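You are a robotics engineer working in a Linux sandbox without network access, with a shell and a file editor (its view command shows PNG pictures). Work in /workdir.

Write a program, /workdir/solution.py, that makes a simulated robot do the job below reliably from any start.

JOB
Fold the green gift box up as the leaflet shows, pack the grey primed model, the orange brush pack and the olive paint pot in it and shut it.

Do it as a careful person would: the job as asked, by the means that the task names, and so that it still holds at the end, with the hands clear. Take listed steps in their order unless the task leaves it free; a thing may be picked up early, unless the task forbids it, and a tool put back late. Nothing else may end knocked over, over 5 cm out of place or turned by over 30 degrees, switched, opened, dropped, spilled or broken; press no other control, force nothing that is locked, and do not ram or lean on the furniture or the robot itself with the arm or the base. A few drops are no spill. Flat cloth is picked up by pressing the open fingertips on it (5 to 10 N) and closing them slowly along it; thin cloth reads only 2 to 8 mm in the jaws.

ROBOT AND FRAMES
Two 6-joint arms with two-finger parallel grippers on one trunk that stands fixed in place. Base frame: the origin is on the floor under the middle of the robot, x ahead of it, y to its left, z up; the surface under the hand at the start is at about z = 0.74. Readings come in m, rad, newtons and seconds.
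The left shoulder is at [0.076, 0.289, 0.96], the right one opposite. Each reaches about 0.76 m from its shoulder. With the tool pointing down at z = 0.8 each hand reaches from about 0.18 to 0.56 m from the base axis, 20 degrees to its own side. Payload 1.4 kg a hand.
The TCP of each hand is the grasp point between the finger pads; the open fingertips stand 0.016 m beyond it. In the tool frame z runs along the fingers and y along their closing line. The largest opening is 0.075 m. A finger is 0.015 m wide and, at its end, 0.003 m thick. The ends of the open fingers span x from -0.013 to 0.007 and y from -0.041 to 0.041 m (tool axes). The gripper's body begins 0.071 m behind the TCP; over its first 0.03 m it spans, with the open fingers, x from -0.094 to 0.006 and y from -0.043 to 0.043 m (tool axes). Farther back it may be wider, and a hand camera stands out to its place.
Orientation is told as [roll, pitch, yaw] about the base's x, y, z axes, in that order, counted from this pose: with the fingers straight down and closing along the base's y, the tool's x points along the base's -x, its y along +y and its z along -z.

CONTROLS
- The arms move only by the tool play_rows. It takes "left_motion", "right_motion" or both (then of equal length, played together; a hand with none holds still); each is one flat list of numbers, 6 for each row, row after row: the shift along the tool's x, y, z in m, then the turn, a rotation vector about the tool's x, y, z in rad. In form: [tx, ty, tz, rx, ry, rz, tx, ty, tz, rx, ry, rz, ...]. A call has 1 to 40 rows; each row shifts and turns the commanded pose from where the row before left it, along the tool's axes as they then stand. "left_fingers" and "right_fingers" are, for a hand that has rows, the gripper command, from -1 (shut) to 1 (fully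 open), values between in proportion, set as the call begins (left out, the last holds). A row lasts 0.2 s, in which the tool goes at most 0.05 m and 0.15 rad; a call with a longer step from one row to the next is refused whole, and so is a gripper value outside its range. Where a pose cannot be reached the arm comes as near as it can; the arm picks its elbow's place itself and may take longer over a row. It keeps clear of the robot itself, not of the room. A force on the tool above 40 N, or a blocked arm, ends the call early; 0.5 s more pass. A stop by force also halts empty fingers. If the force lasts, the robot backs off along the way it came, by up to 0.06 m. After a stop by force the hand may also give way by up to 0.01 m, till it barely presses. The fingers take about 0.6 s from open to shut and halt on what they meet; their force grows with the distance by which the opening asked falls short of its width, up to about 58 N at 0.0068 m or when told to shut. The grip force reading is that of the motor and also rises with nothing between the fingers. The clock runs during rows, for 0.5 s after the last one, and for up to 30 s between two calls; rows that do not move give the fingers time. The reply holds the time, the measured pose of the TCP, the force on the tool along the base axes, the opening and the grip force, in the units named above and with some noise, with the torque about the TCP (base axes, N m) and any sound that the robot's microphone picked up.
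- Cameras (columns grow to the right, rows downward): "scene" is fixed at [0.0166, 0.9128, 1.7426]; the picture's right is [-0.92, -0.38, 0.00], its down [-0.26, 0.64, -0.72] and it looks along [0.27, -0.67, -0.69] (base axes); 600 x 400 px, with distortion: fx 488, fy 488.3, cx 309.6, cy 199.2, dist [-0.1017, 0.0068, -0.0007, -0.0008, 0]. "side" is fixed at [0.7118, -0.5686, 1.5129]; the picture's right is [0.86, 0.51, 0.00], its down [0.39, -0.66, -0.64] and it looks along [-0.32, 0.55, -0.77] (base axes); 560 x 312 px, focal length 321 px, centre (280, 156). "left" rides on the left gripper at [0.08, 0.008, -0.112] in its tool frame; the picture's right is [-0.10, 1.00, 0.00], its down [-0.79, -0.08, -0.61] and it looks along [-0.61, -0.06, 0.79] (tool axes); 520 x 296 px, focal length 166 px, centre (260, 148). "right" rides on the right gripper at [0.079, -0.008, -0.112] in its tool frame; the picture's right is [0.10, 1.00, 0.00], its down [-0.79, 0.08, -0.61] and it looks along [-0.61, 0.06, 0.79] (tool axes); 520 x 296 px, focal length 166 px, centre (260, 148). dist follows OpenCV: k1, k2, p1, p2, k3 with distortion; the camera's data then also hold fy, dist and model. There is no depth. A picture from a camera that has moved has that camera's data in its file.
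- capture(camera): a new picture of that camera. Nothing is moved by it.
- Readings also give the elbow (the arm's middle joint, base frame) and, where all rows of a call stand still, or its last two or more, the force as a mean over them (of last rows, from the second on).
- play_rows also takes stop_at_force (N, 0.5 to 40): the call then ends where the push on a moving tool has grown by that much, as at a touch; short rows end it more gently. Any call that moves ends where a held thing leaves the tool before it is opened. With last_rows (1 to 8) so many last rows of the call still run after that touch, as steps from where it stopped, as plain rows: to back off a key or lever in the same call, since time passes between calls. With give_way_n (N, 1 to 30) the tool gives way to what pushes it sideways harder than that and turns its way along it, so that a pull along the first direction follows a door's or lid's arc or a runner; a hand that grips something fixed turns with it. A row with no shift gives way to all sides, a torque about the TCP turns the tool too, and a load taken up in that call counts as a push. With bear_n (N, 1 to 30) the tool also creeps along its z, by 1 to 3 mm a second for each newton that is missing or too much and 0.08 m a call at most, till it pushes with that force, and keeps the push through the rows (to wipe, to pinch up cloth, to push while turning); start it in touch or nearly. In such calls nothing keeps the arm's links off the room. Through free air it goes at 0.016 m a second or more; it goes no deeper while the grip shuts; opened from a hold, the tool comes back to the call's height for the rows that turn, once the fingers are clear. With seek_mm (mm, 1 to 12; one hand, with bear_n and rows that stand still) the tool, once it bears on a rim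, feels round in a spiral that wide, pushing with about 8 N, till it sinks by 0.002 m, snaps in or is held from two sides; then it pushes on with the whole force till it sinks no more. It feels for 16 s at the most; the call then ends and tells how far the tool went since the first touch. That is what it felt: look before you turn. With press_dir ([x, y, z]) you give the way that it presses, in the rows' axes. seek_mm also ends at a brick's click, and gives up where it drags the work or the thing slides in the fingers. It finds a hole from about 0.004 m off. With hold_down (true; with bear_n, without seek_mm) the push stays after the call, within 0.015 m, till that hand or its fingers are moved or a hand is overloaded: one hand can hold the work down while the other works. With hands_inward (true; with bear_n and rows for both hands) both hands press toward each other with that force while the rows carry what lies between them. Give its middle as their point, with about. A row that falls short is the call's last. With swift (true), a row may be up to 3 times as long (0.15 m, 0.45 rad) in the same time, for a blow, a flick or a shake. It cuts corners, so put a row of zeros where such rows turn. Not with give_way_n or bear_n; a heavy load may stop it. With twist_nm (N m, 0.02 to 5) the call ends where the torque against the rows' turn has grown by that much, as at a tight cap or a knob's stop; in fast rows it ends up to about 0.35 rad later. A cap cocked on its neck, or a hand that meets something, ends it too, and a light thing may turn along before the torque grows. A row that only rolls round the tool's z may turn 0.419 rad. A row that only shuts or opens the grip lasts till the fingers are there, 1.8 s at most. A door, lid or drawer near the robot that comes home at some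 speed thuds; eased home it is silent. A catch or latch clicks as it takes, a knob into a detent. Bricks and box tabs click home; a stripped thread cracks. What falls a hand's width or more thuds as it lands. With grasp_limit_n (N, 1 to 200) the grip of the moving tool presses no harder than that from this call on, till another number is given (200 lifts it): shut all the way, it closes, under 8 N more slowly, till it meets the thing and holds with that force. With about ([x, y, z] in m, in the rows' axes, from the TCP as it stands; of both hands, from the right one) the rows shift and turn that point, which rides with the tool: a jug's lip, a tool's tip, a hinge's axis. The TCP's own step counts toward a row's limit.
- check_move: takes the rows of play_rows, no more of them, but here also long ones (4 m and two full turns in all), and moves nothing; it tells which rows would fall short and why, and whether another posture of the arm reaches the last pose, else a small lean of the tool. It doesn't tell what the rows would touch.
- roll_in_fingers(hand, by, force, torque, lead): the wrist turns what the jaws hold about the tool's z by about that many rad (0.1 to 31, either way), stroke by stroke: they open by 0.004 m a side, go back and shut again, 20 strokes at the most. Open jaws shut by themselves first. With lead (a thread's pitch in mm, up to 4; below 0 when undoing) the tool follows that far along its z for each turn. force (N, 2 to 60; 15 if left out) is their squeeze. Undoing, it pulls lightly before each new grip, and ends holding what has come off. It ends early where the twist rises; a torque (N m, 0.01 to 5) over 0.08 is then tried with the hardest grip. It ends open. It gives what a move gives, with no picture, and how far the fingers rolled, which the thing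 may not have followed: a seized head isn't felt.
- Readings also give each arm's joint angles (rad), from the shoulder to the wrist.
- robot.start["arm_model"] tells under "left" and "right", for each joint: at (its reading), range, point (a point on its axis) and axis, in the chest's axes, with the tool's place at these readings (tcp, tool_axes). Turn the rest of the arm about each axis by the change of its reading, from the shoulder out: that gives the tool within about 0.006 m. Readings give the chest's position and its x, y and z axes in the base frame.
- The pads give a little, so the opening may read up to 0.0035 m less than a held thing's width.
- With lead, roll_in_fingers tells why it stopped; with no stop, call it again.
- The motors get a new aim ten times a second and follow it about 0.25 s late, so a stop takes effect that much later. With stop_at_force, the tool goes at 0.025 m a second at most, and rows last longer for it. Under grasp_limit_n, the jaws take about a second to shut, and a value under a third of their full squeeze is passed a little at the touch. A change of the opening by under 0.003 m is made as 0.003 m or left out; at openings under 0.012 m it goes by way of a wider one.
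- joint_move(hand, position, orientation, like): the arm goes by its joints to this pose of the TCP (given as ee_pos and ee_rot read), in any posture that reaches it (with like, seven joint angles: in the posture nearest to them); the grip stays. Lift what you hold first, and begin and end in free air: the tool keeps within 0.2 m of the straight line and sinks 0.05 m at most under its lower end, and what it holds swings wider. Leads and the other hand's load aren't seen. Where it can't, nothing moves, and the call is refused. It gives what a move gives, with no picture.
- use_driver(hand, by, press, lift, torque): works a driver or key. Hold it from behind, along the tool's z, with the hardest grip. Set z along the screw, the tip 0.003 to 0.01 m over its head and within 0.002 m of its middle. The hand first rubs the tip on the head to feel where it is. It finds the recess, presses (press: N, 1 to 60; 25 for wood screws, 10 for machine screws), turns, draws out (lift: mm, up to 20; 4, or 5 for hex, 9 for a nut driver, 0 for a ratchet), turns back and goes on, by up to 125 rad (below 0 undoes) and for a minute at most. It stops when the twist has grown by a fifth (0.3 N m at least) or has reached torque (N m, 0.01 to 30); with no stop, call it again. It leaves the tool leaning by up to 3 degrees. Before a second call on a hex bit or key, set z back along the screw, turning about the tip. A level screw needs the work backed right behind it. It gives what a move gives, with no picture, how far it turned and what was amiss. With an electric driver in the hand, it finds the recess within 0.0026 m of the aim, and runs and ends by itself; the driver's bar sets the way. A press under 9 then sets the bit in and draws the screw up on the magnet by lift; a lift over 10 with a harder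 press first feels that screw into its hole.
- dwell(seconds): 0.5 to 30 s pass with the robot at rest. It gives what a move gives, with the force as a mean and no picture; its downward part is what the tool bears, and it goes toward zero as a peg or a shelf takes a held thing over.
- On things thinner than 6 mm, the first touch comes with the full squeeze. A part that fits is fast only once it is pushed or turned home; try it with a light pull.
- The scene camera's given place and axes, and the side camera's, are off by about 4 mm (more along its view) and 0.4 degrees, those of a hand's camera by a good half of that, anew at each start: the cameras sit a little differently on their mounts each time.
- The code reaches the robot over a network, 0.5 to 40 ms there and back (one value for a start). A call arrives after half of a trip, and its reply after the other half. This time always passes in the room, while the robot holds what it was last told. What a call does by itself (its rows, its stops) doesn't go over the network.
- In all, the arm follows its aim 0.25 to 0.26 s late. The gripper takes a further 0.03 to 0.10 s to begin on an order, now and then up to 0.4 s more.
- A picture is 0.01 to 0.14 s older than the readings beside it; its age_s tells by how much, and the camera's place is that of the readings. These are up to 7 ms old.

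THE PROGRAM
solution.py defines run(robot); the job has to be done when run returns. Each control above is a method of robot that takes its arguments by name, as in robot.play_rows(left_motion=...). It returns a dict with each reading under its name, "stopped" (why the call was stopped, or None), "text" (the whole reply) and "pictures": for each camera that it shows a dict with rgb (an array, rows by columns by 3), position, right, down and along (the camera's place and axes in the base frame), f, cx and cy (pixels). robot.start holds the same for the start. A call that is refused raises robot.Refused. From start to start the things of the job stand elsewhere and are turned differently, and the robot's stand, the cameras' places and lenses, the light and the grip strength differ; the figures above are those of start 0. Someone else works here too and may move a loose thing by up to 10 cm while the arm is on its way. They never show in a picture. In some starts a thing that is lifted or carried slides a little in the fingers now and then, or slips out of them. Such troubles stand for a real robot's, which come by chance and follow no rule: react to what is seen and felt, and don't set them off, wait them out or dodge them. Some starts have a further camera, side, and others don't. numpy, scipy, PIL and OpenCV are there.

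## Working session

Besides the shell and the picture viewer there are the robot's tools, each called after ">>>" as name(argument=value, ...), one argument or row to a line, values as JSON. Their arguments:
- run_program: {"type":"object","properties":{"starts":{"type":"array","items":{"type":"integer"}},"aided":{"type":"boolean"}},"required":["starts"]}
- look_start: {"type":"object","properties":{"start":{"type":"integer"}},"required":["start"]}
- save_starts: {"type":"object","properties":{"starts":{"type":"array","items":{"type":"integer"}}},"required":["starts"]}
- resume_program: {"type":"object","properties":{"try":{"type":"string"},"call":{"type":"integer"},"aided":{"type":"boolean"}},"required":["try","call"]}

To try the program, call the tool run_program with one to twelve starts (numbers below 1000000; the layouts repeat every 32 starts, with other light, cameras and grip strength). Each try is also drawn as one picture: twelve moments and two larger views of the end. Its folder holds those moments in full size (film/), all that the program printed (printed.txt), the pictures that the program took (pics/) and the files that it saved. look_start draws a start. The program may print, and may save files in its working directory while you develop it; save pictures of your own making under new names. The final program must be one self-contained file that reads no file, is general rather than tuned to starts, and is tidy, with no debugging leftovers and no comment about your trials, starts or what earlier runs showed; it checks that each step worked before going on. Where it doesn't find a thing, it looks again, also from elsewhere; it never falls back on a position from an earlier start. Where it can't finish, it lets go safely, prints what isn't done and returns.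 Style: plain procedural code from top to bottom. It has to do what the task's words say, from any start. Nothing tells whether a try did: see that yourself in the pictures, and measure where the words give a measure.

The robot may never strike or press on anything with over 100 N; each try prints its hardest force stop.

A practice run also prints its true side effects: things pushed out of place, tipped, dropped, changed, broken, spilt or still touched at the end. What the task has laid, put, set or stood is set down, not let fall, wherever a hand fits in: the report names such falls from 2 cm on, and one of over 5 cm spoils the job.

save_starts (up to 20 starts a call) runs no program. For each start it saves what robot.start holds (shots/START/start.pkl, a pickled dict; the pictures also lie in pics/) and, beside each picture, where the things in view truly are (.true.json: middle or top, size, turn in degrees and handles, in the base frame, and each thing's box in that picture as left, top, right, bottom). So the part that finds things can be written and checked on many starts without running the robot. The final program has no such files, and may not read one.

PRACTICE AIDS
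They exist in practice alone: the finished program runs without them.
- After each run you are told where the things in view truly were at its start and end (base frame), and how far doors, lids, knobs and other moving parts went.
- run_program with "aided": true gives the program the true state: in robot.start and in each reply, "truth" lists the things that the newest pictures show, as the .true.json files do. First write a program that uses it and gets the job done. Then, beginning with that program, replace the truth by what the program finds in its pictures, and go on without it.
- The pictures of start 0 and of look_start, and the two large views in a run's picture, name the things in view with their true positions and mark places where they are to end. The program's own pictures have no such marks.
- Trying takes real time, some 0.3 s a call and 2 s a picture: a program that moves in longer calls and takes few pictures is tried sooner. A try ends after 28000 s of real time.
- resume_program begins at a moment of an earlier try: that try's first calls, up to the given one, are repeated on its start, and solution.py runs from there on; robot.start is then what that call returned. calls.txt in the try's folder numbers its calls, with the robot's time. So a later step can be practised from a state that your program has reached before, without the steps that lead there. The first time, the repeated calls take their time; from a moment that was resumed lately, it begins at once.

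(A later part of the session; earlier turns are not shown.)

```bash
cd /workdir; cat src/k_fold.py; cat dev/shim.py dev/r1.py
```

```text
# ---------------------------------------------------------------- folding

def pin(S, way):
    arrive(S, way)
    glance(S, way.hand)
    follow(S, way, [1], 0.03, fix=1)
    follow(S, way, [2, 3], (0.004, 0.02))


def unpin(S, way):
    follow(S, way, [2, 1, 0], (0.03, 0.01, 0.03))


def grip_card(S, way, k, speed=0.02, still=3, squeeze=200):
    follow(S, way, [k], speed, jaws=0, still=still, grasp_limit_n=squeeze)
    if width(S, way.hand) < 0.0008:
        raise Miss('the fingers missed the card')


def release(S, way, jaws):
    play(S, {way.hand: [S.command[way.hand]]}, still=2, jaws=jaws)


def expect(S, name, angle):
    S.creased.add(name)
    S.before.setdefault(name, S.folds[name])
    S.folds[name] = angle


def fold_over(S, way, name, first):
    """Turns a gripped side up and well past upright, brings it back and lets it go."""
    expect(S, name, 67)
    follow(S, way, range(first, first + 5), 0.012, still=10)
    follow(S, way, range(first + 5, first + 8))
    release(S, way, 0.04)
    follow(S, way, [first + 8])


def grip_side(S, way):
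    follow(S, way, [1], fix=1)
    follow(S, way, [2], 0.008)
    grip_card(S, way, 2)


def raise_far_side(S):
    """The near side is pinned and the blank tipped up on that crease by its far edge, which then stays up high enough to be gripped."""
    if S.folds['far side'] > 12:
        way, = prepare(S, 0, far_side_job)
        arrive(S, way)
        grip_side(S, way)
        return fold_over(S, way, 'far side', 3)
    work, aid = prepare(S, 0, sweep_job)
    pin(S, aid)
    arrive(S, work)
    expect(S, 'far side', 10)
    expect(S, 'near side', 13)
    follow(S, work, [1, 2], (0.03, 0.004))
    follow(S, work, range(3, 12), 0.012, still=8)
    follow(S, work, range(12, 16), 0.015)
    for way in options(S, far_side_job(S, [work.hand]).work, S.box)[:1]:
        follow(S, way, [0], jaws=way.opening)
        grip_side(S, way)
        unpin(S, aid)
        route(S, aid.hand, home(aid.hand))
        return fold_over(S, way, 'far side', 3)
    unpin(S, aid)


def raise_near_side(S):
    work, aid = prepare(S, 0, near_side_job)
    pin(S, aid)
    arrive(S, work)
    follow(S, work, [1], 0.03, fix=1)
    follow(S, work, [2], 0.004, still=1)
    work.poses[0][2:5, 2] = felt(S, work.hand, work.poses[2][2])[0][2]
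    follow(S, work, [2, 3], 0.008, still=1)
    grip_card(S, work, 4)
    fold_over(S, work, 'near side', 5)
    unpin(S, aid)


def press_side(S, name):
    """Presses a side far inward for a while, so that it springs back no further than upright."""
    work, aid = prepare(S, 0, press_job, name)
    pin(S, aid)
    arrive(S, work)
    follow(S, work, [1, 2], 0.015)
    steer(S, [(work, [3])], 0.015)
    rest, command = joints_of(S, work, [4, 5])
    play(S, {work.hand: [within_lag(work.hand, *pair) for pair in zip(rest, command + work.extra)]}, 0.015)
    wait(S, 28)
    expect(S, name, 90)
    for ear in EARS:
        if PANELS[ear].parent == name:
            expect(S, ear, -20)
    follow(S, work, range(6, 10), 0.025)
    unpin(S, aid)


def fold_ear(S, name, top):
    work, aid = prepare(S, 1, ear_job, name, top)
    pin(S, aid)
    arrive(S, work, 0.075 if S.folds[name] < 30 else 0.04)
    glance(S, work.hand)
    follow(S, work, [1])
    grip_card(S, work, 2, 0.006, 2)
    expect(S, name, 0.6 * top)
    follow(S, work, range(3, 7), 0.015, still=2)
    wait(S, 20)
    follow(S, work, [7, 8])
    release(S, work, 0.024)
    follow(S, work, [9], 0.03)
    unpin(S, aid)


def raise_front(S):
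    """One hand lifts the box by its near side, so that the other gets a finger under the inner wall and can draw the front wall up."""
    work, aid = prepare(S, 1, front_job)
    arrive(S, aid, 0.035)
    glance(S, aid.hand)
    follow(S, aid, [1])
    grip_card(S, aid, 1)
    follow(S, aid, [2])
    arrive(S, work)
    follow(S, work, [1], fix=1)
    follow(S, work, [2], 0.01)
    grip_card(S, work, 3)
    for name, angle in (('front wall', 56), ('wall top', 5), ('inner wall', 5)):
        expect(S, name, angle)
    together(S, [(aid, [3, 4]), (work, [4, 5])], still=1)
    together(S, [(aid, [5, 5]), (work, [6, 7])], still=4)
    wait(S, 25)
    follow(S, work, [8, 9])
    release(S, work, 0.04)
    follow(S, work, [10])
    follow(S, aid, [6], still=2)
    release(S, aid, 0.04)
    follow(S, aid, [7])


def straighten(S, name):
    way, = prepare(S, 1, upright_job, name, 94)
    arrive(S, way)
    follow(S, way, [1])
    grip_card(S, way, 2, still=5)
    release(S, way, 0.03)
    follow(S, way, [0])


def clicked(S):
    return S.sounds.count('click') > 1


def roll_in(S):
    """Pushes the front wall upright, rolls the inner wall over the ears and squeezes the two together.

    Where the tabs catch on the floor on their way, the squeezed walls are rocked till they lie together. Before the walls are
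    let go, the pads slide down them under a light squeeze, which sets the tabs into the mouths of their slots."""
    work, aid = prepare(S, 1, roll_job)
    pin(S, aid)
    arrive(S, work)
    follow(S, work, [1, 2])
    follow(S, work, range(3, 9), 0.01)
    wait(S, 10)
    if not front_stands(S):
        S.sounds = ''
    for name in FRONT:
        expect(S, name, 90)
    follow(S, work, [9], 0.008, still=2)
    follow(S, work, [10], 0.012, still=1)
    follow(S, work, [11], 0.006, jaws=0, grasp_limit_n=24, still=12)
    for squeeze in (24, 30, 40, 50):
        if width(S, work.hand) > 0.0102:
            follow(S, work, [12, 13], 0.01, jaws=0, grasp_limit_n=squeeze, still=4)
    follow(S, work, [11], still=3, jaws=0.013)
    follow(S, work, [14], 0.008, still=1)
    follow(S, work, [14], still=7, jaws=0, grasp_limit_n=13)
    follow(S, work, [15], 0.008, still=2)
    follow(S, work, [16], 0.015, still=2)
    across = turn(2, S.box[2])[:, 1]
    S.box = S.box + across * ((felt(S, work.hand)[0] - work.poses[0][16]) @ across)
    release(S, work, 0.02)
    follow(S, work, [17])
    unpin(S, aid)


def push_down(S, out, force):
    """Presses down with shut fingers, so far (mm) out from the front wall's top."""
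    way, = prepare(S, 1, push_job, out, force)
    arrive(S, way)
    follow(S, way, [1], fix=1)
    follow(S, way, [2, 3], 0.008, still=2)
    follow(S, way, [4, 0])


def lock(S):
    """Presses the tabs home from the top of the wall; the inner wall is rolled in first if it is up, or if pressing alone has been in vain."""
    if not front_stands(S) or S.pressed:
        S.pressed = False
        roll_in(S)
    push_down(S, -4, 25)
    S.pressed = True


def hold_wall(S, way):
    """The grip is light, since a hard one works the tabs up out of their slots."""
    arrive(S, way)
    glance(S, way.hand)
    follow(S, way, [1], fix=1)
    grip_card(S, way, 1, still=7, squeeze=24)


def leave_wall(S, way):
    follow(S, way, [1])
    release(S, way, 0.035)
    follow(S, way, [0])


def raise_back(S):
    """One hand tips the tray on its front crease, so that the other can take the flap and draw lid and back wall up."""
    work, aid = prepare(S, 1, back_job)
    hold_wall(S, aid)
    follow(S, aid, [2, 3], 0.015, still=2)
    S.folds['pitch'] = 25
    try:
        arrive(S, work, 0.075)
    finally:
        del S.folds['pitch']
    follow(S, work, [1], 0.015)
    grip_card(S, work, 1)
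    for name, angle in (('back wall', 42), ('lid', 0), ('flap', 0)):
        expect(S, name, angle)
    together(S, [(aid, [4, 5]), (work, [2, 3])])
    follow(S, work, range(4, 8), still=2)
    wait(S, 25)
    follow(S, work, [8, 9])
    release(S, work, 0.05)
    follow(S, work, [10])
    leave_wall(S, aid)


def twist(S, name, top, seconds):
    """Grips a wing or the flap and turns it about its crease to top, while the other hand holds the box down."""
    first = 35 if name == 'flap' and S.folds[name] < 25 else min(S.folds[name] + 45, 100)
    work, aid = prepare(S, 2, twist_job, name, first, top, (0, -30, 30) if name == 'flap' else (0, 20, -22))
    hold_wall(S, aid)
    follow(S, aid, [2])
    arrive(S, work, 0.075)
    follow(S, work, [1], still=1)
    grip_card(S, work, 2, 0.004)
    expect(S, name, (0.59 if seconds else 0.5) * top)
    follow(S, work, [3, 4], still=2)
    if seconds:
        wait(S, seconds)
    follow(S, work, [5, 6])
    release(S, work, 0.03)
    follow(S, work, [7])
    leave_wall(S, aid)


def shut(S):
    """One hand brings the lid over and backs its wall; the other first holds the box and then tucks the flap in behind the inner wall."""
    work, aid = prepare(S, 2, shut_job)
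    arrive(S, aid)
    follow(S, aid, [1], still=2, fix=1)
    follow(S, aid, [2, 3], (0.004, 0.02), still=2)
    arrive(S, work, 0.0)
    for name in ('back wall', 'lid'):
        expect(S, name, 54)
    follow(S, work, range(1, 8), 0.012, still=1)
    follow(S, work, [8], 0.012, 2, jaws=0.072, still=1)
    follow(S, aid, range(4, 8), 0.015)
    follow(S, work, [9, 10], 0.006, still=1)
    if length(felt(S, work.hand, work.poses[2][10])[0] - work.poses[0][10]) > 0.011:
        raise Miss('the lid does not come down')
    follow(S, aid, [8])
    steer(S, [(work, [10, 11, 12, 13, 14, 15, 15, 16, 17, 18]), (aid, [9, 10, 11, 12, 13, 14, 15, 15, 16, 17])])
    follow(S, aid, [18], 0.015)
    route(S, aid.hand, home(aid.hand), 0.0)
    follow(S, work, [19], 0.012, still=2)
    wait(S, 25)
    follow(S, work, [20, 21], 0.012)


# ================= dev shim
import pickle, time, os, traceback
np.set_printoptions(precision=3, suppress=True, linewidth=200)
class Spy:
    def __init__(s, r): s.r = r; s.start = r.start; s.Refused = r.Refused; s.truth = {}; s.log = open('log.txt', 'a'); s.read = open('readings.txt', 'a'); s.note(r.start); s.n = 0
    def note(s, r):
        for t in r.get('truth', []):
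            s.truth[t['name'].replace('green gift box', '').strip() or 'box'] = dict(t, time=r.get('time'))
    def __getattr__(s, n):
        def f(**k):
            r = getattr(s.r, n)(**k); s.note(r); s.n += 1; s.last = r
            if n != 'capture': print(s.n, f"{r['time']:.1f}", n, *[f"{h[0]} {np.array(r[h + '_ee_pos']) * 1e3 // 1} F{np.round(r[h + '_contact_force'])} w{r[h + '_gripper_width'] * 1e3:.1f}" for h in SIDE], r.get('heard', ''), file=s.read, flush=True)
            for l in r.get('text', '').split('\n'):
                if l.strip() and not l.startswith(('time', 'left_', 'right_', 'chest', 'left joints', 'right joints', 'truth', 'taken', 'stops so far')): print('  >>', n, r.get('time'), l[:200], file=s.log, flush=True)
            return r
        return f
def dump(S, name):
    pickle.dump({**{k: v for k, v in S.__dict__.items() if k not in ('robot', 'reply')}, 'when': S.reply['time']}, open(name + '.pkl', 'wb'))
def load(robot, path):
    return SimpleNamespace(robot=robot, reply=robot.start, **{'before': {}, 'doubt': {}, **pickle.load(open(path, 'rb'))})
_take_view = take_view
def take_view(S, hand):
    view = _take_view(S, hand)
    os.makedirs('views', exist_ok=True)
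    pickle.dump(dict(reply={k: v for k, v in S.reply.items() if k not in ('text', 'pictures', 'truth')}, shot=S.robot.last, hand=hand, command=dict(S.command), offset=dict(S.offset), mount=dict(S.mount), given=S.given_mount, box=S.box, folds=dict(S.folds),
                     before=dict(S.before), creased=set(S.creased), truth=dict(S.robot.truth), white=dict(S.white)), open(f'views/{len(os.listdir("views")):03d}.pkl', 'wb'))
    return view
SHORT={'near side':'NS','far side':'FS','near front ear':'NF','far front ear':'FF','near back ear':'NB','far back ear':'FB','front wall':'FW','wall top':'WT','inner wall':'IW','back wall':'BW','lid':'LID','near wing':'NW','far wing':'FWi','flap':'FL'}
def tname(n): return n.replace('near','left').replace('far','right').replace('wing','lid wing').replace('flap','lid flap')
def say(S, *a):
    print(f"{S.reply['time']:.0f}s", *a, file=S.robot.log, flush=True)
def report(S):
    T = S.robot.truth; s = f"box {S.box[0]:.3f} {S.box[1]:.3f} {np.degrees(wrap(S.box[2])):.0f}"
    if 'box' in T:
        s += ' off ' + str(np.r_[(S.box[:2] - T['box']['centre'][:2]) * 1e3, np.degrees(wrap(S.box[2] - np.radians(T['box']['yaw'])))].round(1))
    for n, k in SHORT.items():
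        t = T.get(tname(n), {}).get('now')
        if n in S.creased or abs((t or 0) - S.folds[n]) > 14 and t is not None: s += f" {k}={S.folds[n]:.0f}" + ('' if t is None or abs(t - S.folds[n]) < 2.5 else f"({t:.0f})")
    return s + ' wt%d' % round(T.get('wall top', {}).get('now', -1))
def traced(name, after=None):
    f = globals()[name]
    def g(S, *a, **k):
        if not after: say(S, name, *[x.round(3) if isinstance(x, np.ndarray) else x for x in a if isinstance(x, (str, int, np.ndarray)) and np.size(x) < 4])
        try: r = f(S, *a, **k)
        except (Miss, GiveUp) as e:
            if not getattr(e, 'told', 0): say(S, '!!', type(e).__name__, e, [x.name + ':' + str(x.lineno) for x in traceback.extract_tb(e.__traceback__) if x.name != 'g'][:4]); e.told = 1
            raise
        if after: say(S, ' ', name, after(S, r, *a))
        return r
    globals()[name] = g
for n in ('raise_far_side', 'raise_near_side', 'press_side', 'fold_ear', 'raise_front', 'straighten', 'roll_in', 'lock', 'raise_back', 'twist', 'shut', 'slide', 'carry_item', 'draw_near', 'seek_item', 'move_box', 'let_go', 'stand_up', 'push_down'): traced(n)
traced('look', lambda S, r: report(S))
traced('take_bearings', lambda S, r, *a: f"{len(S.rounds[-1])} {report(S)} " + str({h[0]: np.degrees(S.offset[h]).round(1).tolist() for h in SIDE}))
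traced('survey', lambda S, r: f"edge {S.edge:.3f} " + str({n: p.round(3).tolist() for n, p in S.items.items()}))
traced('prepare', lambda S, r, *a: ' '.join(f'{w.hand[0]}{w.index}:{w.score:.2f}' for w in r))
traced('best_place', lambda S, r, *a: f'{r[0]:.2f} {r[1]}')
traced('sight_item', lambda S, r, h, n, sp: f'{r*1e3:.0f} {S.items[n]}')
traced('glance', lambda S, r, h: f'{r.found.sum():.0f}/{r.due.sum():.0f} {((r.box - S.box) * [1e3, 1e3, 57]).round(1)}')

_until = until; _until.__defaults__ = (4, look)
def until(S, *a, **k):
    dump(S, f"s{S.robot.n:04d}"); return _until(S, *a, **k)
def start_no(): return os.getcwd().split('_start')[-1]
def find_state(robot):
    import glob
    for f in sorted(glob.glob(f'/workdir/runs/*_start{start_no()}/s*.pkl'))[::-1]:
        if os.path.getsize(f) and abs(pickle.load(open(f, 'rb')).get('when', -9) - robot.start['time']) < 1.5: return f
SNAPS = []
def snap(S, label='', cams=('scene', 'side')):
    ims = []; keep = S.reply
    for c in cams:
        try: p = S.robot.capture(camera=c)['pictures'][c]
        except Exception: continue
        A = np.c_[p['right'], p['down'], p['along']]; l = (np.r_[S.box[:2], TABLE + 0.06] - p['position']) @ A; u, v = p['f'] * l[:2] / l[2] + [p['cx'], p['cy']]; r = p['f'] * 0.2 / l[2]
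        ims.append(cv2.warpAffine(np.uint8(p['rgb']), np.array([[120 / r, 0, 120 - u * 120 / r], [0, 120 / r, 120 - v * 120 / r]]), (240, 240), flags=cv2.INTER_CUBIC))
    im = np.concatenate(ims); cv2.putText(im, str(label), (2, 14), 0, 0.5, (255, 255, 0)); SNAPS.append(im)
    rows = [np.concatenate((SNAPS[k:k + 6] + [0 * im] * 6)[:6], 1) for k in range(0, len(SNAPS), 6)]; cv2.imwrite('snaps.png', np.concatenate(rows)[..., ::-1])
    T = S.robot.truth; b = T.get('box'); M = turn(2, S.box[2]); out = []
    for h in SIDE:
        p, f = felt(S, h); out.append(f"{h[0]} {((p - lying(S.box)[1]) @ M * 1e3).round().astype(int)} f{(f @ M).round(1)}")
    say(S, label, f"box {b['centre'][0]:.3f} {b['centre'][1]:.3f} {b['centre'][2]:.3f} {b['yaw']:.0f}", *[f"{SHORT[n]}{T[tname(n)]['now']:.0f}" for n in WATCH if tname(n) in T], *out)
WATCH = ['back wall', 'lid', 'flap', 'near wing', 'far wing', 'near back ear', 'far back ear']
def go(robot, first=0, last=99, state=None):
    robot = Spy(robot); S = load(robot, state or find_state(robot)) if first else begin(robot); t = time.time()
    try:
        for k, stage in list(enumerate(STAGES))[first:last + 1]:
            dump(S, f'stage{k}'); say(S, f'## {k} {stage.__name__} call {robot.n} real {time.time() - t:.0f}'); stage(S)
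        dump(S, f'stage{k + 1}'); let_go(S); print('done', stage.__name__, robot.n, report(S))
    except (GiveUp, Miss) as e:
        print('gave up', stage.__name__, e, report(S)); dump(S, 'end')
    except Exception:
        print(traceback.format_exc()[-600:]); dump(S, 'end')
    return S
def run(robot): go(robot)
```

```bash
cd /workdir; cat src/j_box.py src/h_look.py
```

```text
# ---------------------------------------------------------------- moving the box

ENOUGH = 0.45


def usual_place(S, stage):
    """Where both hands reach best for the sides (stage 0), the walls (1) and the lid (2)."""
    x, y, yaw = ((0.41, 0.085, 33), (0.4, 0.04, -5), (0.42, 0.04, 17))[stage]
    return np.array([max(x, S.edge + 0.105), y, np.radians(yaw)])


def best_place(S, tasks, usual):
    """The pose of the box, not far from the usual one, at which the hardest of these jobs is easiest."""
    things, known, best = item_spheres(S), {}, (0, 0, 0)

    def merit(k):
        if k not in known:
            score = min(choose(S, task, usual + np.multiply(k, [0.015, 0.02, 0.12]), things)[0] for task in tasks)
            known[k] = min(score, 0.7) - 0.025 * length(k), score
        return known[k]

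    moves = sorted(zip(*grid(range(-4, 4), range(-3, 3), range(-3, 3))), key=length)
    for k in moves:
        if 0.7 - 0.025 * length(k) < merit(best)[0] or (len(known) > 90 and merit(best)[1] > 0.25):
            break
        best = max(best, k, key=merit)
    return merit(best)[1], usual + np.multiply(best, [0.015, 0.02, 0.12])


def box_path(S, goal):
    """Poses that lead the box to goal, turning it about the middle of the card."""
    middle = (over_box(S) - lying(S.box)[1]) @ turn(2, S.box[2])
    ends = [np.r_[carried([middle], pose)[0, :2], yaw] for pose, yaw in ((S.box, S.box[2]), (goal, S.box[2] + wrap(goal[2] - S.box[2])))]
    return np.array([np.r_[carried([-middle], pose)[0, :2], pose[2]] for pose in np.linspace(*ends, 5)])


def path_room(S, path):
    points, things = card_points(S.box, S.folds, 'outline'), np.concatenate([NOTHING, *item_spheres(S)])
    rooms = [min(card_room(S, points, pose), gap(spheres(moved_points(S, card_points(S.box, S.folds), pose), 0), things) / 0.012) for pose in path]
    return min(rooms[1:]) - min(rooms[0] - 0.3, 0)


def slide_holds(S, path, count):
    """One hold, or two well apart, with which the hands can slide the card along path; None if there are none."""
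    spots = np.array([(x, y, 0) for x in (0, -60, 60) for y in (-155, -100, -40, 40, 100, 165, 240)]) / 1000
    card = card_points(S.box, S.folds)
    spots = spots[gap(spheres(carried(spots, S.box), 0)[:, None], spheres(card[card[:, 2] < TABLE + 0.012], 0)) < 0.016]
    k, line, flip, lean = grid(np.arange(len(spots)), np.arange(4) * np.pi / 4, (1, -1), np.radians([0, -18, 18, -34, 34, -47, 47]))
    points = carried(spots, path)[:, k]
    steps = [step(0, 60), step(0, 11), step(0, 3, push=(0, -4))] + [step(0, 3, push=(0, -11))] * 7 + [step(0, 3), step(0, 60)]
    places = [(points[j], turn(2, line)) for j in (0, 0, 0, 0, 0, 1, 2, 3, 4, 4, 4, 4)]
    ways = make_ways(S, SIDE, places, steps, flip, lean, 0.3 * np.abs(lean), 0.0, low_corner=True)
    heading = np.gradient(points, axis=0).transpose(1, 0, 2)
    ways.poses[3][:, 4:9] += 4.6 * heading / np.maximum(length(heading), 0.002)[..., None]
    holds, best = options(S, [keep_off_card(S, ways, [0, 3], margin=0.003)], S.box, item_spheres(S) + packed_spheres(S)), {}
    if count == 1:
        return [way for way in holds if way.score > 0.25 and length(way.poses[0][3] - over_box(S)) < 0.1][:1]
    for way in holds:
        best.setdefault((way.hand, k[way.index]), []).append(way)
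    pairs = []
    apart = [(A[:2], B[:2]) for (h, i), A in best.items() for (g, j), B in best.items() if h < g and length(spots[i] - spots[j]) > 0.11]
    for a, b in ((a, b) for A, B in apart for a in A for b in B):
        score = min(a.score, b.score, *[(gap(a.shape[:, j].reshape(-1, 4), b.shape[:, j]) - 0.015) / 0.03 for j in (3, 6, 9)])
        pairs.append((score > 0.25, score - a.cost - b.cost + 2 * min(length(a.poses[0][3] - b.poses[0][3]), 0.25), len(pairs), (a, b)))
    return max(pairs)[3] if pairs and max(pairs)[0] else None


def strokes(S, goal):
    """Paths toward goal, the longest and straightest first."""
    shift, turned = moved_points(S, over_box(S), goal) - over_box(S), wrap(goal[2] - S.box[2])
    for share in min(1.2, 0.8 / max(abs(turned), 0.01)) * np.array([1, 0.8, 0.6, 0.4, 0.25]):
        for aside in ((0, 0), (-0.03, 0), (0, -0.04), (-0.06, 0), (0.03, 0), (-0.03, -0.06), (0, 0.04))[:1 if share > 0.9 else None]:
            pivot = np.r_[(over_box(S) + share * shift)[:2] + aside, S.box[2] + share * turned]
            path = box_path(S, np.r_[carried([(lying(S.box)[1] - over_box(S)) @ turn(2, S.box[2])], pivot)[0, :2], pivot[2]])
            if path_room(S, path) > 0.2:
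                yield path


def slide(S, goal):
    """Slides the card toward goal as far as the hands reach in one stroke: under both, or else, without turning it, under one."""
    for count, end in ((2, goal), (1, np.r_[goal[:2], S.box[2]])):
        for path in strokes(S, end):
            holds = slide_holds(S, path, count)
            if holds:
                for way in holds:
                    make_room(S, way)
                    pin(S, way)
                together(S, [(way, range(4, 12)) for way in holds], [0.015] + [0.006] * 4 + [0.015, 0.025, 0.03])
                S.box = path[3] + 0.3 * (path[4] - path[3])
                return
    raise GiveUp('the card cannot be slid to where the hands reach it')


def drag(S, goal):
    """Draws the box to goal by a wall that stands; False if none can be held all the way."""
    path, sets = box_path(S, goal), []
    for name in ['front wall'] if front_stands(S) else [name for name in SIDES if S.folds[name] > 60]:
        grip = [step(-3.3, 25, back=back) if name == 'front wall' else polar(S.folds[name], 28, back=back) for back in [55] + [0] * 5 + [55]]
        ways = crease_ways(S, name, grip, (0, -25, 25), range(-30, 31, 15), 0.04)
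        keep_off_card(S, ways, [1], (name, *FRONT), 0.04)
        ways.poses = moved(ways.poses, S.box, path[[0, 0, 1, 2, 3, 4, 4]])
        sets.append(ways)
    for way in options(S, sets, S.box, item_spheres(S))[:1] if path_room(S, path) > 0 else ():
        if way.score > 0.25:
            S.tried.append((way.hand, way.index))
            make_room(S, way)
            hold_wall(S, way)
            follow(S, way, range(2, 6), 0.012, fix=1)
            release(S, way, 0.035)
            follow(S, way, [6])
            S.box = path[-1]
            return True
    return False


def move_box(S, goal):
    for _ in range(10):
        if length((goal - S.box)[:2]) < 0.008 and abs(wrap(goal[2] - S.box[2])) < 0.06:
            return
        if not drag(S, goal):
            slide(S, goal)
        look(S)


def bring_blank(S):
    look(S)
    move_box(S, best_place(S, [sweep_job(S), near_side_job(S)], usual_place(S, 0))[1])
    take_bearings(S, BLANK_VIEWS, True)


def prepare(S, stage, make, *details):
    """The ways to do a job, after the box is moved to a better place for it if need be."""
    for _ in range(3):
        task = make(S, *details)
        score, ways = choose(S, task, S.box, item_spheres(S))
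        if score >= ENOUGH:
            break
        better, goal = best_place(S, [task], usual_place(S, stage))
        if better < score + 0.12 and score > 0.1 or better <= 0 or S.folds['lid'] > 70:
            break
        move_box(S, goal)
        ways = []
    if not ways:
        score, ways = choose(S, make(S, *details), S.box, item_spheres(S))
    if not ways:
        raise GiveUp('the hands do not reach the box as they must')
    for way in ways:
        S.tried.append((way.hand, way.index))
        make_room(S, way)
    return ways
# ---------------------------------------------------------------- looking

# For the left hand (the right one mirrors them): the camera's place, the point looked at, and the heading.
ROOM_VIEWS = (((0.36, 0.33, 1.08), (0.45, 0.12), -80), ((0.24, 0.22, 1.1), (0.42, 0.05), -30), ((0.25, 0.1, 1.12), (0.6, 0.1), 0),
              ((0.36, 0.12, 1.08), (0.45, 0.25), 70), ((0.25, 0.33, 1.1), (0.38, 0.36), 10))
# The same, with the camera's place and the point looked at counted from the box.
BLANK_VIEWS = (((-0.12, 0.2, 0.3), (0, 0.02), -50), ((0.04, 0.2, 0.24), (0.02, 0.06), -110), ((-0.15, 0.04, 0.2), (-0.02, 0.06), 0),
               ((0, 0, 0.24), (0.02, 0.1), 70), ((-0.04, 0.02, 0.22), (0.06, -0.04), -40))
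BOX_VIEWS = (((-0.12, 0.22, 0.31), (0, 0.01), -50), ((0.03, 0.24, 0.27), (0, 0), -95), ((-0.16, 0.05, 0.3), (0, 0), -10))


def tour(S, places, origin=(0, 0, 0)):
    views = []
    for hand, side in SIDE.items():
        if len(places) > 1:
            route(S, OTHER[hand], home(OTHER[hand]))
        for eye, target, heading in places:
            eye, target = np.add(origin, np.multiply(eye, [1, side, 1])), np.add(origin[:2], np.multiply(target, [1, side]))
            views += view_from(S, hand, eye, target, side * heading)
    return views


def over_box(S):
    return np.r_[card_points(S.box, S.folds).mean(0)[:2], TABLE]


def take_bearings(S, places, near_box):
    """Looks at the flat blank from many places and calibrates both arms on it; gives the views."""
    for _ in range(3):
        views = tour(S, places, over_box(S) if near_box else (0, 0, 0))
        guesses = [(S.box, (0.125, 0.125, 0.6))] if near_box else [((0.47, 0.15, yaw), (0.2, 0.35, np.pi / 2)) for yaw in (0, np.pi)]
        boxes = [search_box(views[1::3], S.folds, *guess, 0.025) for guess in guesses]
        sightings = max([[seen for seen in (sight_blank(S, view, box) for view in views) if seen] for box in boxes], key=len)
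        if all(sum(seen.hand == hand for seen in sightings) >= 2 for hand in SIDE) and np.percentile(calibrate(S, S.rounds + [sightings]), 85) < 8:
            S.rounds.append(sightings)
            for view in views:
                place_camera(S, view)
            return views
    raise GiveUp('the flat blank was not found')


def spot_items(S, views, names, least=0.42):
    for name in names:
        pose, quality = find_item(S, views, name, (0.5, 0, 0), (0.3, 0.46))
        S.items.pop(name, None)
        if quality > least:
            S.items[name] = pose


def seek_item(S, name):
    """Looks for an item all over the table, from other places each time."""
    for places, least in ((ROOM_VIEWS[1::3], 0.48), (ROOM_VIEWS[::2], 0.4), (ROOM_VIEWS, 0.3)):
        spot_items(S, tour(S, places), [name], least)
        if name in S.items:
            return
    raise GiveUp(f'the {name} was not found')


def survey(S):
    views = take_bearings(S, ROOM_VIEWS, False)
    low = map_table(S, views)
    spot_items(S, views[1::2] + views[-2:-1], ITEMS)
    for name in ITEMS:
        if name not in S.items:
            seek_item(S, name)
    for x, y, _, radius in np.concatenate(item_spheres(S)):
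        low &= length(CELLS[..., :2] - [x, y]) > radius + 0.04
    S.low = distance_to(ndimage.binary_opening(low, iterations=3))
    S.surveyed = True


def look(S):
    """Finds the box's pose and the angles of its creases anew; a fold may have gone as expected, have failed, or have sprung back."""
    views, guesses = [], [S.folds] + [{**S.folds, **S.before}] * bool(S.before)
    if S.folds['lid'] > 25:
        guesses += [{**S.folds, 'back wall': 90, 'lid': 90, 'flap': 88}, {**S.folds, 'back wall': 45, 'lid': 10}]
    if rolled(S) > 60:
        guesses += [{**S.folds, 'front wall': 49, 'wall top': 52, 'inner wall': 55}]
    for places in BOX_VIEWS:
        views += tour(S, [places], over_box(S))
        fit = max([fit_folded(S, views, S.box, folds) for folds in guesses], key=lambda f: f.merit)
        if fit.found.sum() < 0.65 * fit.due.sum():
            other = fit_folded(S, views, search_box(views, S.folds, S.box, (0.12, 0.12, 0.7), 0.015), S.folds)
            fit = max(fit, other, key=lambda f: f.merit)
        if fit.found.sum() > max(0.6 * fit.due.sum(), 45):
            break
    if fit.found.sum() < max(0.45 * fit.due.sum(), 30):
        raise GiveUp('the box was lost from sight')
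    S.box, S.before = fit.box, {}
    S.folds.update({name: fit.folds[name] for name in S.creased})


def glance(S, hand):
    """Checks from where a hand is that the box is still in its place; a doubt that a look has just laid to rest is not raised again."""
    fit = fit_card([take_view(S, hand)], S.box, S.folds, np.r_[0.004, 0.004, 0.02, np.full(len(HINGES), 0.02)], (0.001, 0.003), (6, 4, 3, 2))
    S.doubt[hand] = fit.due.sum() > 20 and fit.found.sum() < 0.3 * fit.due.sum() and not S.doubt.get(hand)
    if S.doubt[hand]:
        raise Miss('the box is not where it was')
    return fit


def begin(robot):
    """All that the program knows, before it has looked at anything."""
    S = SimpleNamespace(robot=robot, reply=robot.start, sounds='', tries=0, tried=[])
    # The arms and their cameras.
    S.command, S.adrift, S.offset, S.mount, S.white, S.rounds = {}, set(SIDE), {}, {}, {}, []
    for hand in SIDE:
        (p, R), picture = read_pose(S, hand), robot.start['pictures'][hand]
        S.mount[hand] = (picture['position'] - p) @ R, R.T @ np.c_[picture['right'], picture['down'], picture['along']]
        S.offset[hand], S.command[hand] = np.zeros(6), read_joints(S, hand)
    S.given_mount = dict(S.mount)
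    # The table: its near edge, and the distances to tall and to low things on it.
    S.surveyed, S.edge, S.tall, S.low = False, 0.15, 0.55 - CELLS[..., 0], np.ones(CELLS.shape[:2])
    # The box: its pose, its creases' angles, and the angles they had before a fold that has not been looked at yet.
    S.box, S.folds, S.before = np.array([0.45, 0.15, 0]), dict.fromkeys(HINGES + ['roll'], 0.0), {}
    S.creased, S.doubt, S.pressed = set(), {}, False
    # The items' poses, on the table or in the box, and the width of the one in hand.
    S.items, S.packed, S.held = {}, {}, 0.0
    return S
```

```bash
cd /workdir; cut -c1-220 runs/133_start179/log.txt | grep -v '>>' | (head -40; echo ...; tail -32); ls runs/133_start179 | head -80 | tr '\n' ' '
```

```text
0s ## 0 get_ready call 0 real 0
40s   take_bearings 10 box 0.556 0.166 28 off [ -3.8 -14.2  -1.5] wt0 {'l': [-2.2, -1.5, 1.2, -1.5, 1.7, 1.8], 'r': [-1.7, -0.5, 0.7, 2.3, 0.6, -0.7]}
40s   survey edge 0.380 {'model': [0.639, -0.09, -1.457], 'brush pack': [0.482, -0.163, 0.079], 'paint pot': [0.429, -0.102, 0.0]}
40s ## 1 clear_table call 26 real 93
40s carry_item brush pack [ 0.48 -0.26  0.  ] False
58s   sight_item 2 [ 0.48  -0.162  0.078]
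60s   sight_item 1 [ 0.481 -0.162  0.082]
78s   sight_item 4 [ 0.482 -0.261  0.029]
78s carry_item paint pot [ 0.44 -0.34  0.  ] False
83s   sight_item 2 [ 0.427 -0.102  0.   ]
85s   sight_item 2 [ 0.427 -0.099  0.   ]
104s   sight_item 3 [ 0.443 -0.339  0.   ]
104s draw_near model
109s   sight_item 4 [ 0.642 -0.09  -1.467]
127s   sight_item 12 [ 0.567 -0.113 -1.401]
127s carry_item model [ 0.42  -0.44  -1.571] False
134s   sight_item 5 [ 0.566 -0.11  -1.381]
136s   sight_item 4 [ 0.565 -0.107 -1.365]
158s   sight_item 7 [ 0.417 -0.443 -1.514]
158s ## 2 place_blank call 95 real 206
167s   look box 0.557 0.166 27 off [ -2.7 -13.8  -1.6] wt0
167s   best_place 0.25 [0.5   0.025 0.816]
167s move_box [0.5   0.025 0.816]
167s slide [0.5   0.025 0.816]
189s   glance 92/95 [2.5 0.5 0.1]
197s   glance 83/84 [1.7 3.2 0.2]
223s   look box 0.497 0.017 48 off [ -6.3 -10.3  -1.7] wt0
223s slide [0.5   0.025 0.816]
229s   glance 97/101 [ 0.3 -0.4  0. ]
236s   glance 120/123 [ 3.4 -1.  -0. ]
252s   look box 0.500 0.024 47 off [ -6.9 -11.4  -1.1] wt0
296s   take_bearings 10 box 0.505 0.024 47 off [ -1.9 -11.4  -1.1] wt0 {'l': [-2.0, -1.0, 0.7, -1.7, 1.8, 1.9], 'r': [-1.7, 0.6, -1.2, 3.3, 0.1, -0.7]}
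296s ## 3 fold_sides call 154 real 351
296s raise_far_side
304s   prepare l20:0.80 r33:0.80
308s   glance 112/126 [-0.4  1.8 -0. ]
360s   look box 0.506 0.024 47 off [ -1.4 -11.2  -1.3] NS=12 FS=68 wt0
360s raise_near_side
360s   best_place 0.66 [0.515 0.045 0.576]
360s move_box [0.515 0.045 0.576]
...
 glance 114/140 [ 0.3 -1.1 -0.4]
1517s   look box 0.476 0.031 32 off [-0.6 -9.2 -1.3] NB=86 FB=87 FW=89 BW=21 LID=-2 NW=93 FWi=94 FL=57(60) wt82
1517s ## 9 pack_items call 686 real 1775
1517s lock
1517s push_down -4 25
1517s   best_place 0.80 [ 0.455  0.06  -0.207]
1517s move_box [ 0.455  0.06  -0.207]
1522s   glance 115/146 [-0.9 -1.3 -0.3]
1538s   look box 0.457 0.058 -12 off [-0.6 -7.9 -1. ] NB=86 FB=88 FW=89 BW=20 LID=-2 NW=93 FWi=92 FL=60 wt81
1544s   prepare l2:0.80
1561s   look box 0.457 0.058 -12 off [-1.3 -8.4 -1.1] NB=87 FB=88 FW=90 BW=21 LID=-3 NW=93 FWi=92 FL=61 wt90
1561s carry_item model [ 0.447  0.091 -0.211] True
1571s   sight_item 23 [ 0.431 -0.451 -1.643]
1581s   look box 0.457 0.058 -12 off [-0.6 -8.3 -1.1] NB=86 FB=88 FW=89 BW=21 LID=-3 NW=93 FWi=92 FL=61 wt90
1581s draw_near model
1587s   sight_item 7 [ 0.427 -0.451 -1.584]
1605s !! Miss the model is not where it was ['sight_item:1407']
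1605s let_go
1622s   look box 0.456 0.058 -12 off [-1.5 -8.4 -1.1] NB=87 FB=88 FW=91 BW=20 LID=-2 NW=93 FWi=91 FL=61 wt90
1622s seek_item model
1640s draw_near model
1646s !! Miss the model is not where it was ['sight_item:1407']
1646s let_go
1663s   look box 0.456 0.057 -12 off [-1.7 -8.6 -1.2] NB=87 FB=88 FW=91 BW=20 LID=-2 NW=93 FWi=91 FL=61 wt90
1663s seek_item model
1746s !! GiveUp the model was not found ['seek_item:1274']
calls.txt end.pkl film film.png log.txt pics printed.txt readings.txt s0002.pkl s0026.pkl s0095.pkl s0154.pkl s0180.pkl s0217.pkl s0249.pkl s0266.pkl s0301.pkl s0321.pkl s0357.pkl s0378.pkl s0419.pkl s0444.pkl s0505.pkl s0544.pkl s0580.pkl s0603.pkl s0626.pkl s0664.pkl s0686.pkl s0710.pkl solution.py stage0.pkl stage1.pkl stage2.pkl stage3.pkl stage4.pkl stage5.pkl stage6.pkl stage7.pkl stage8.pkl stage9.pkl views 
```

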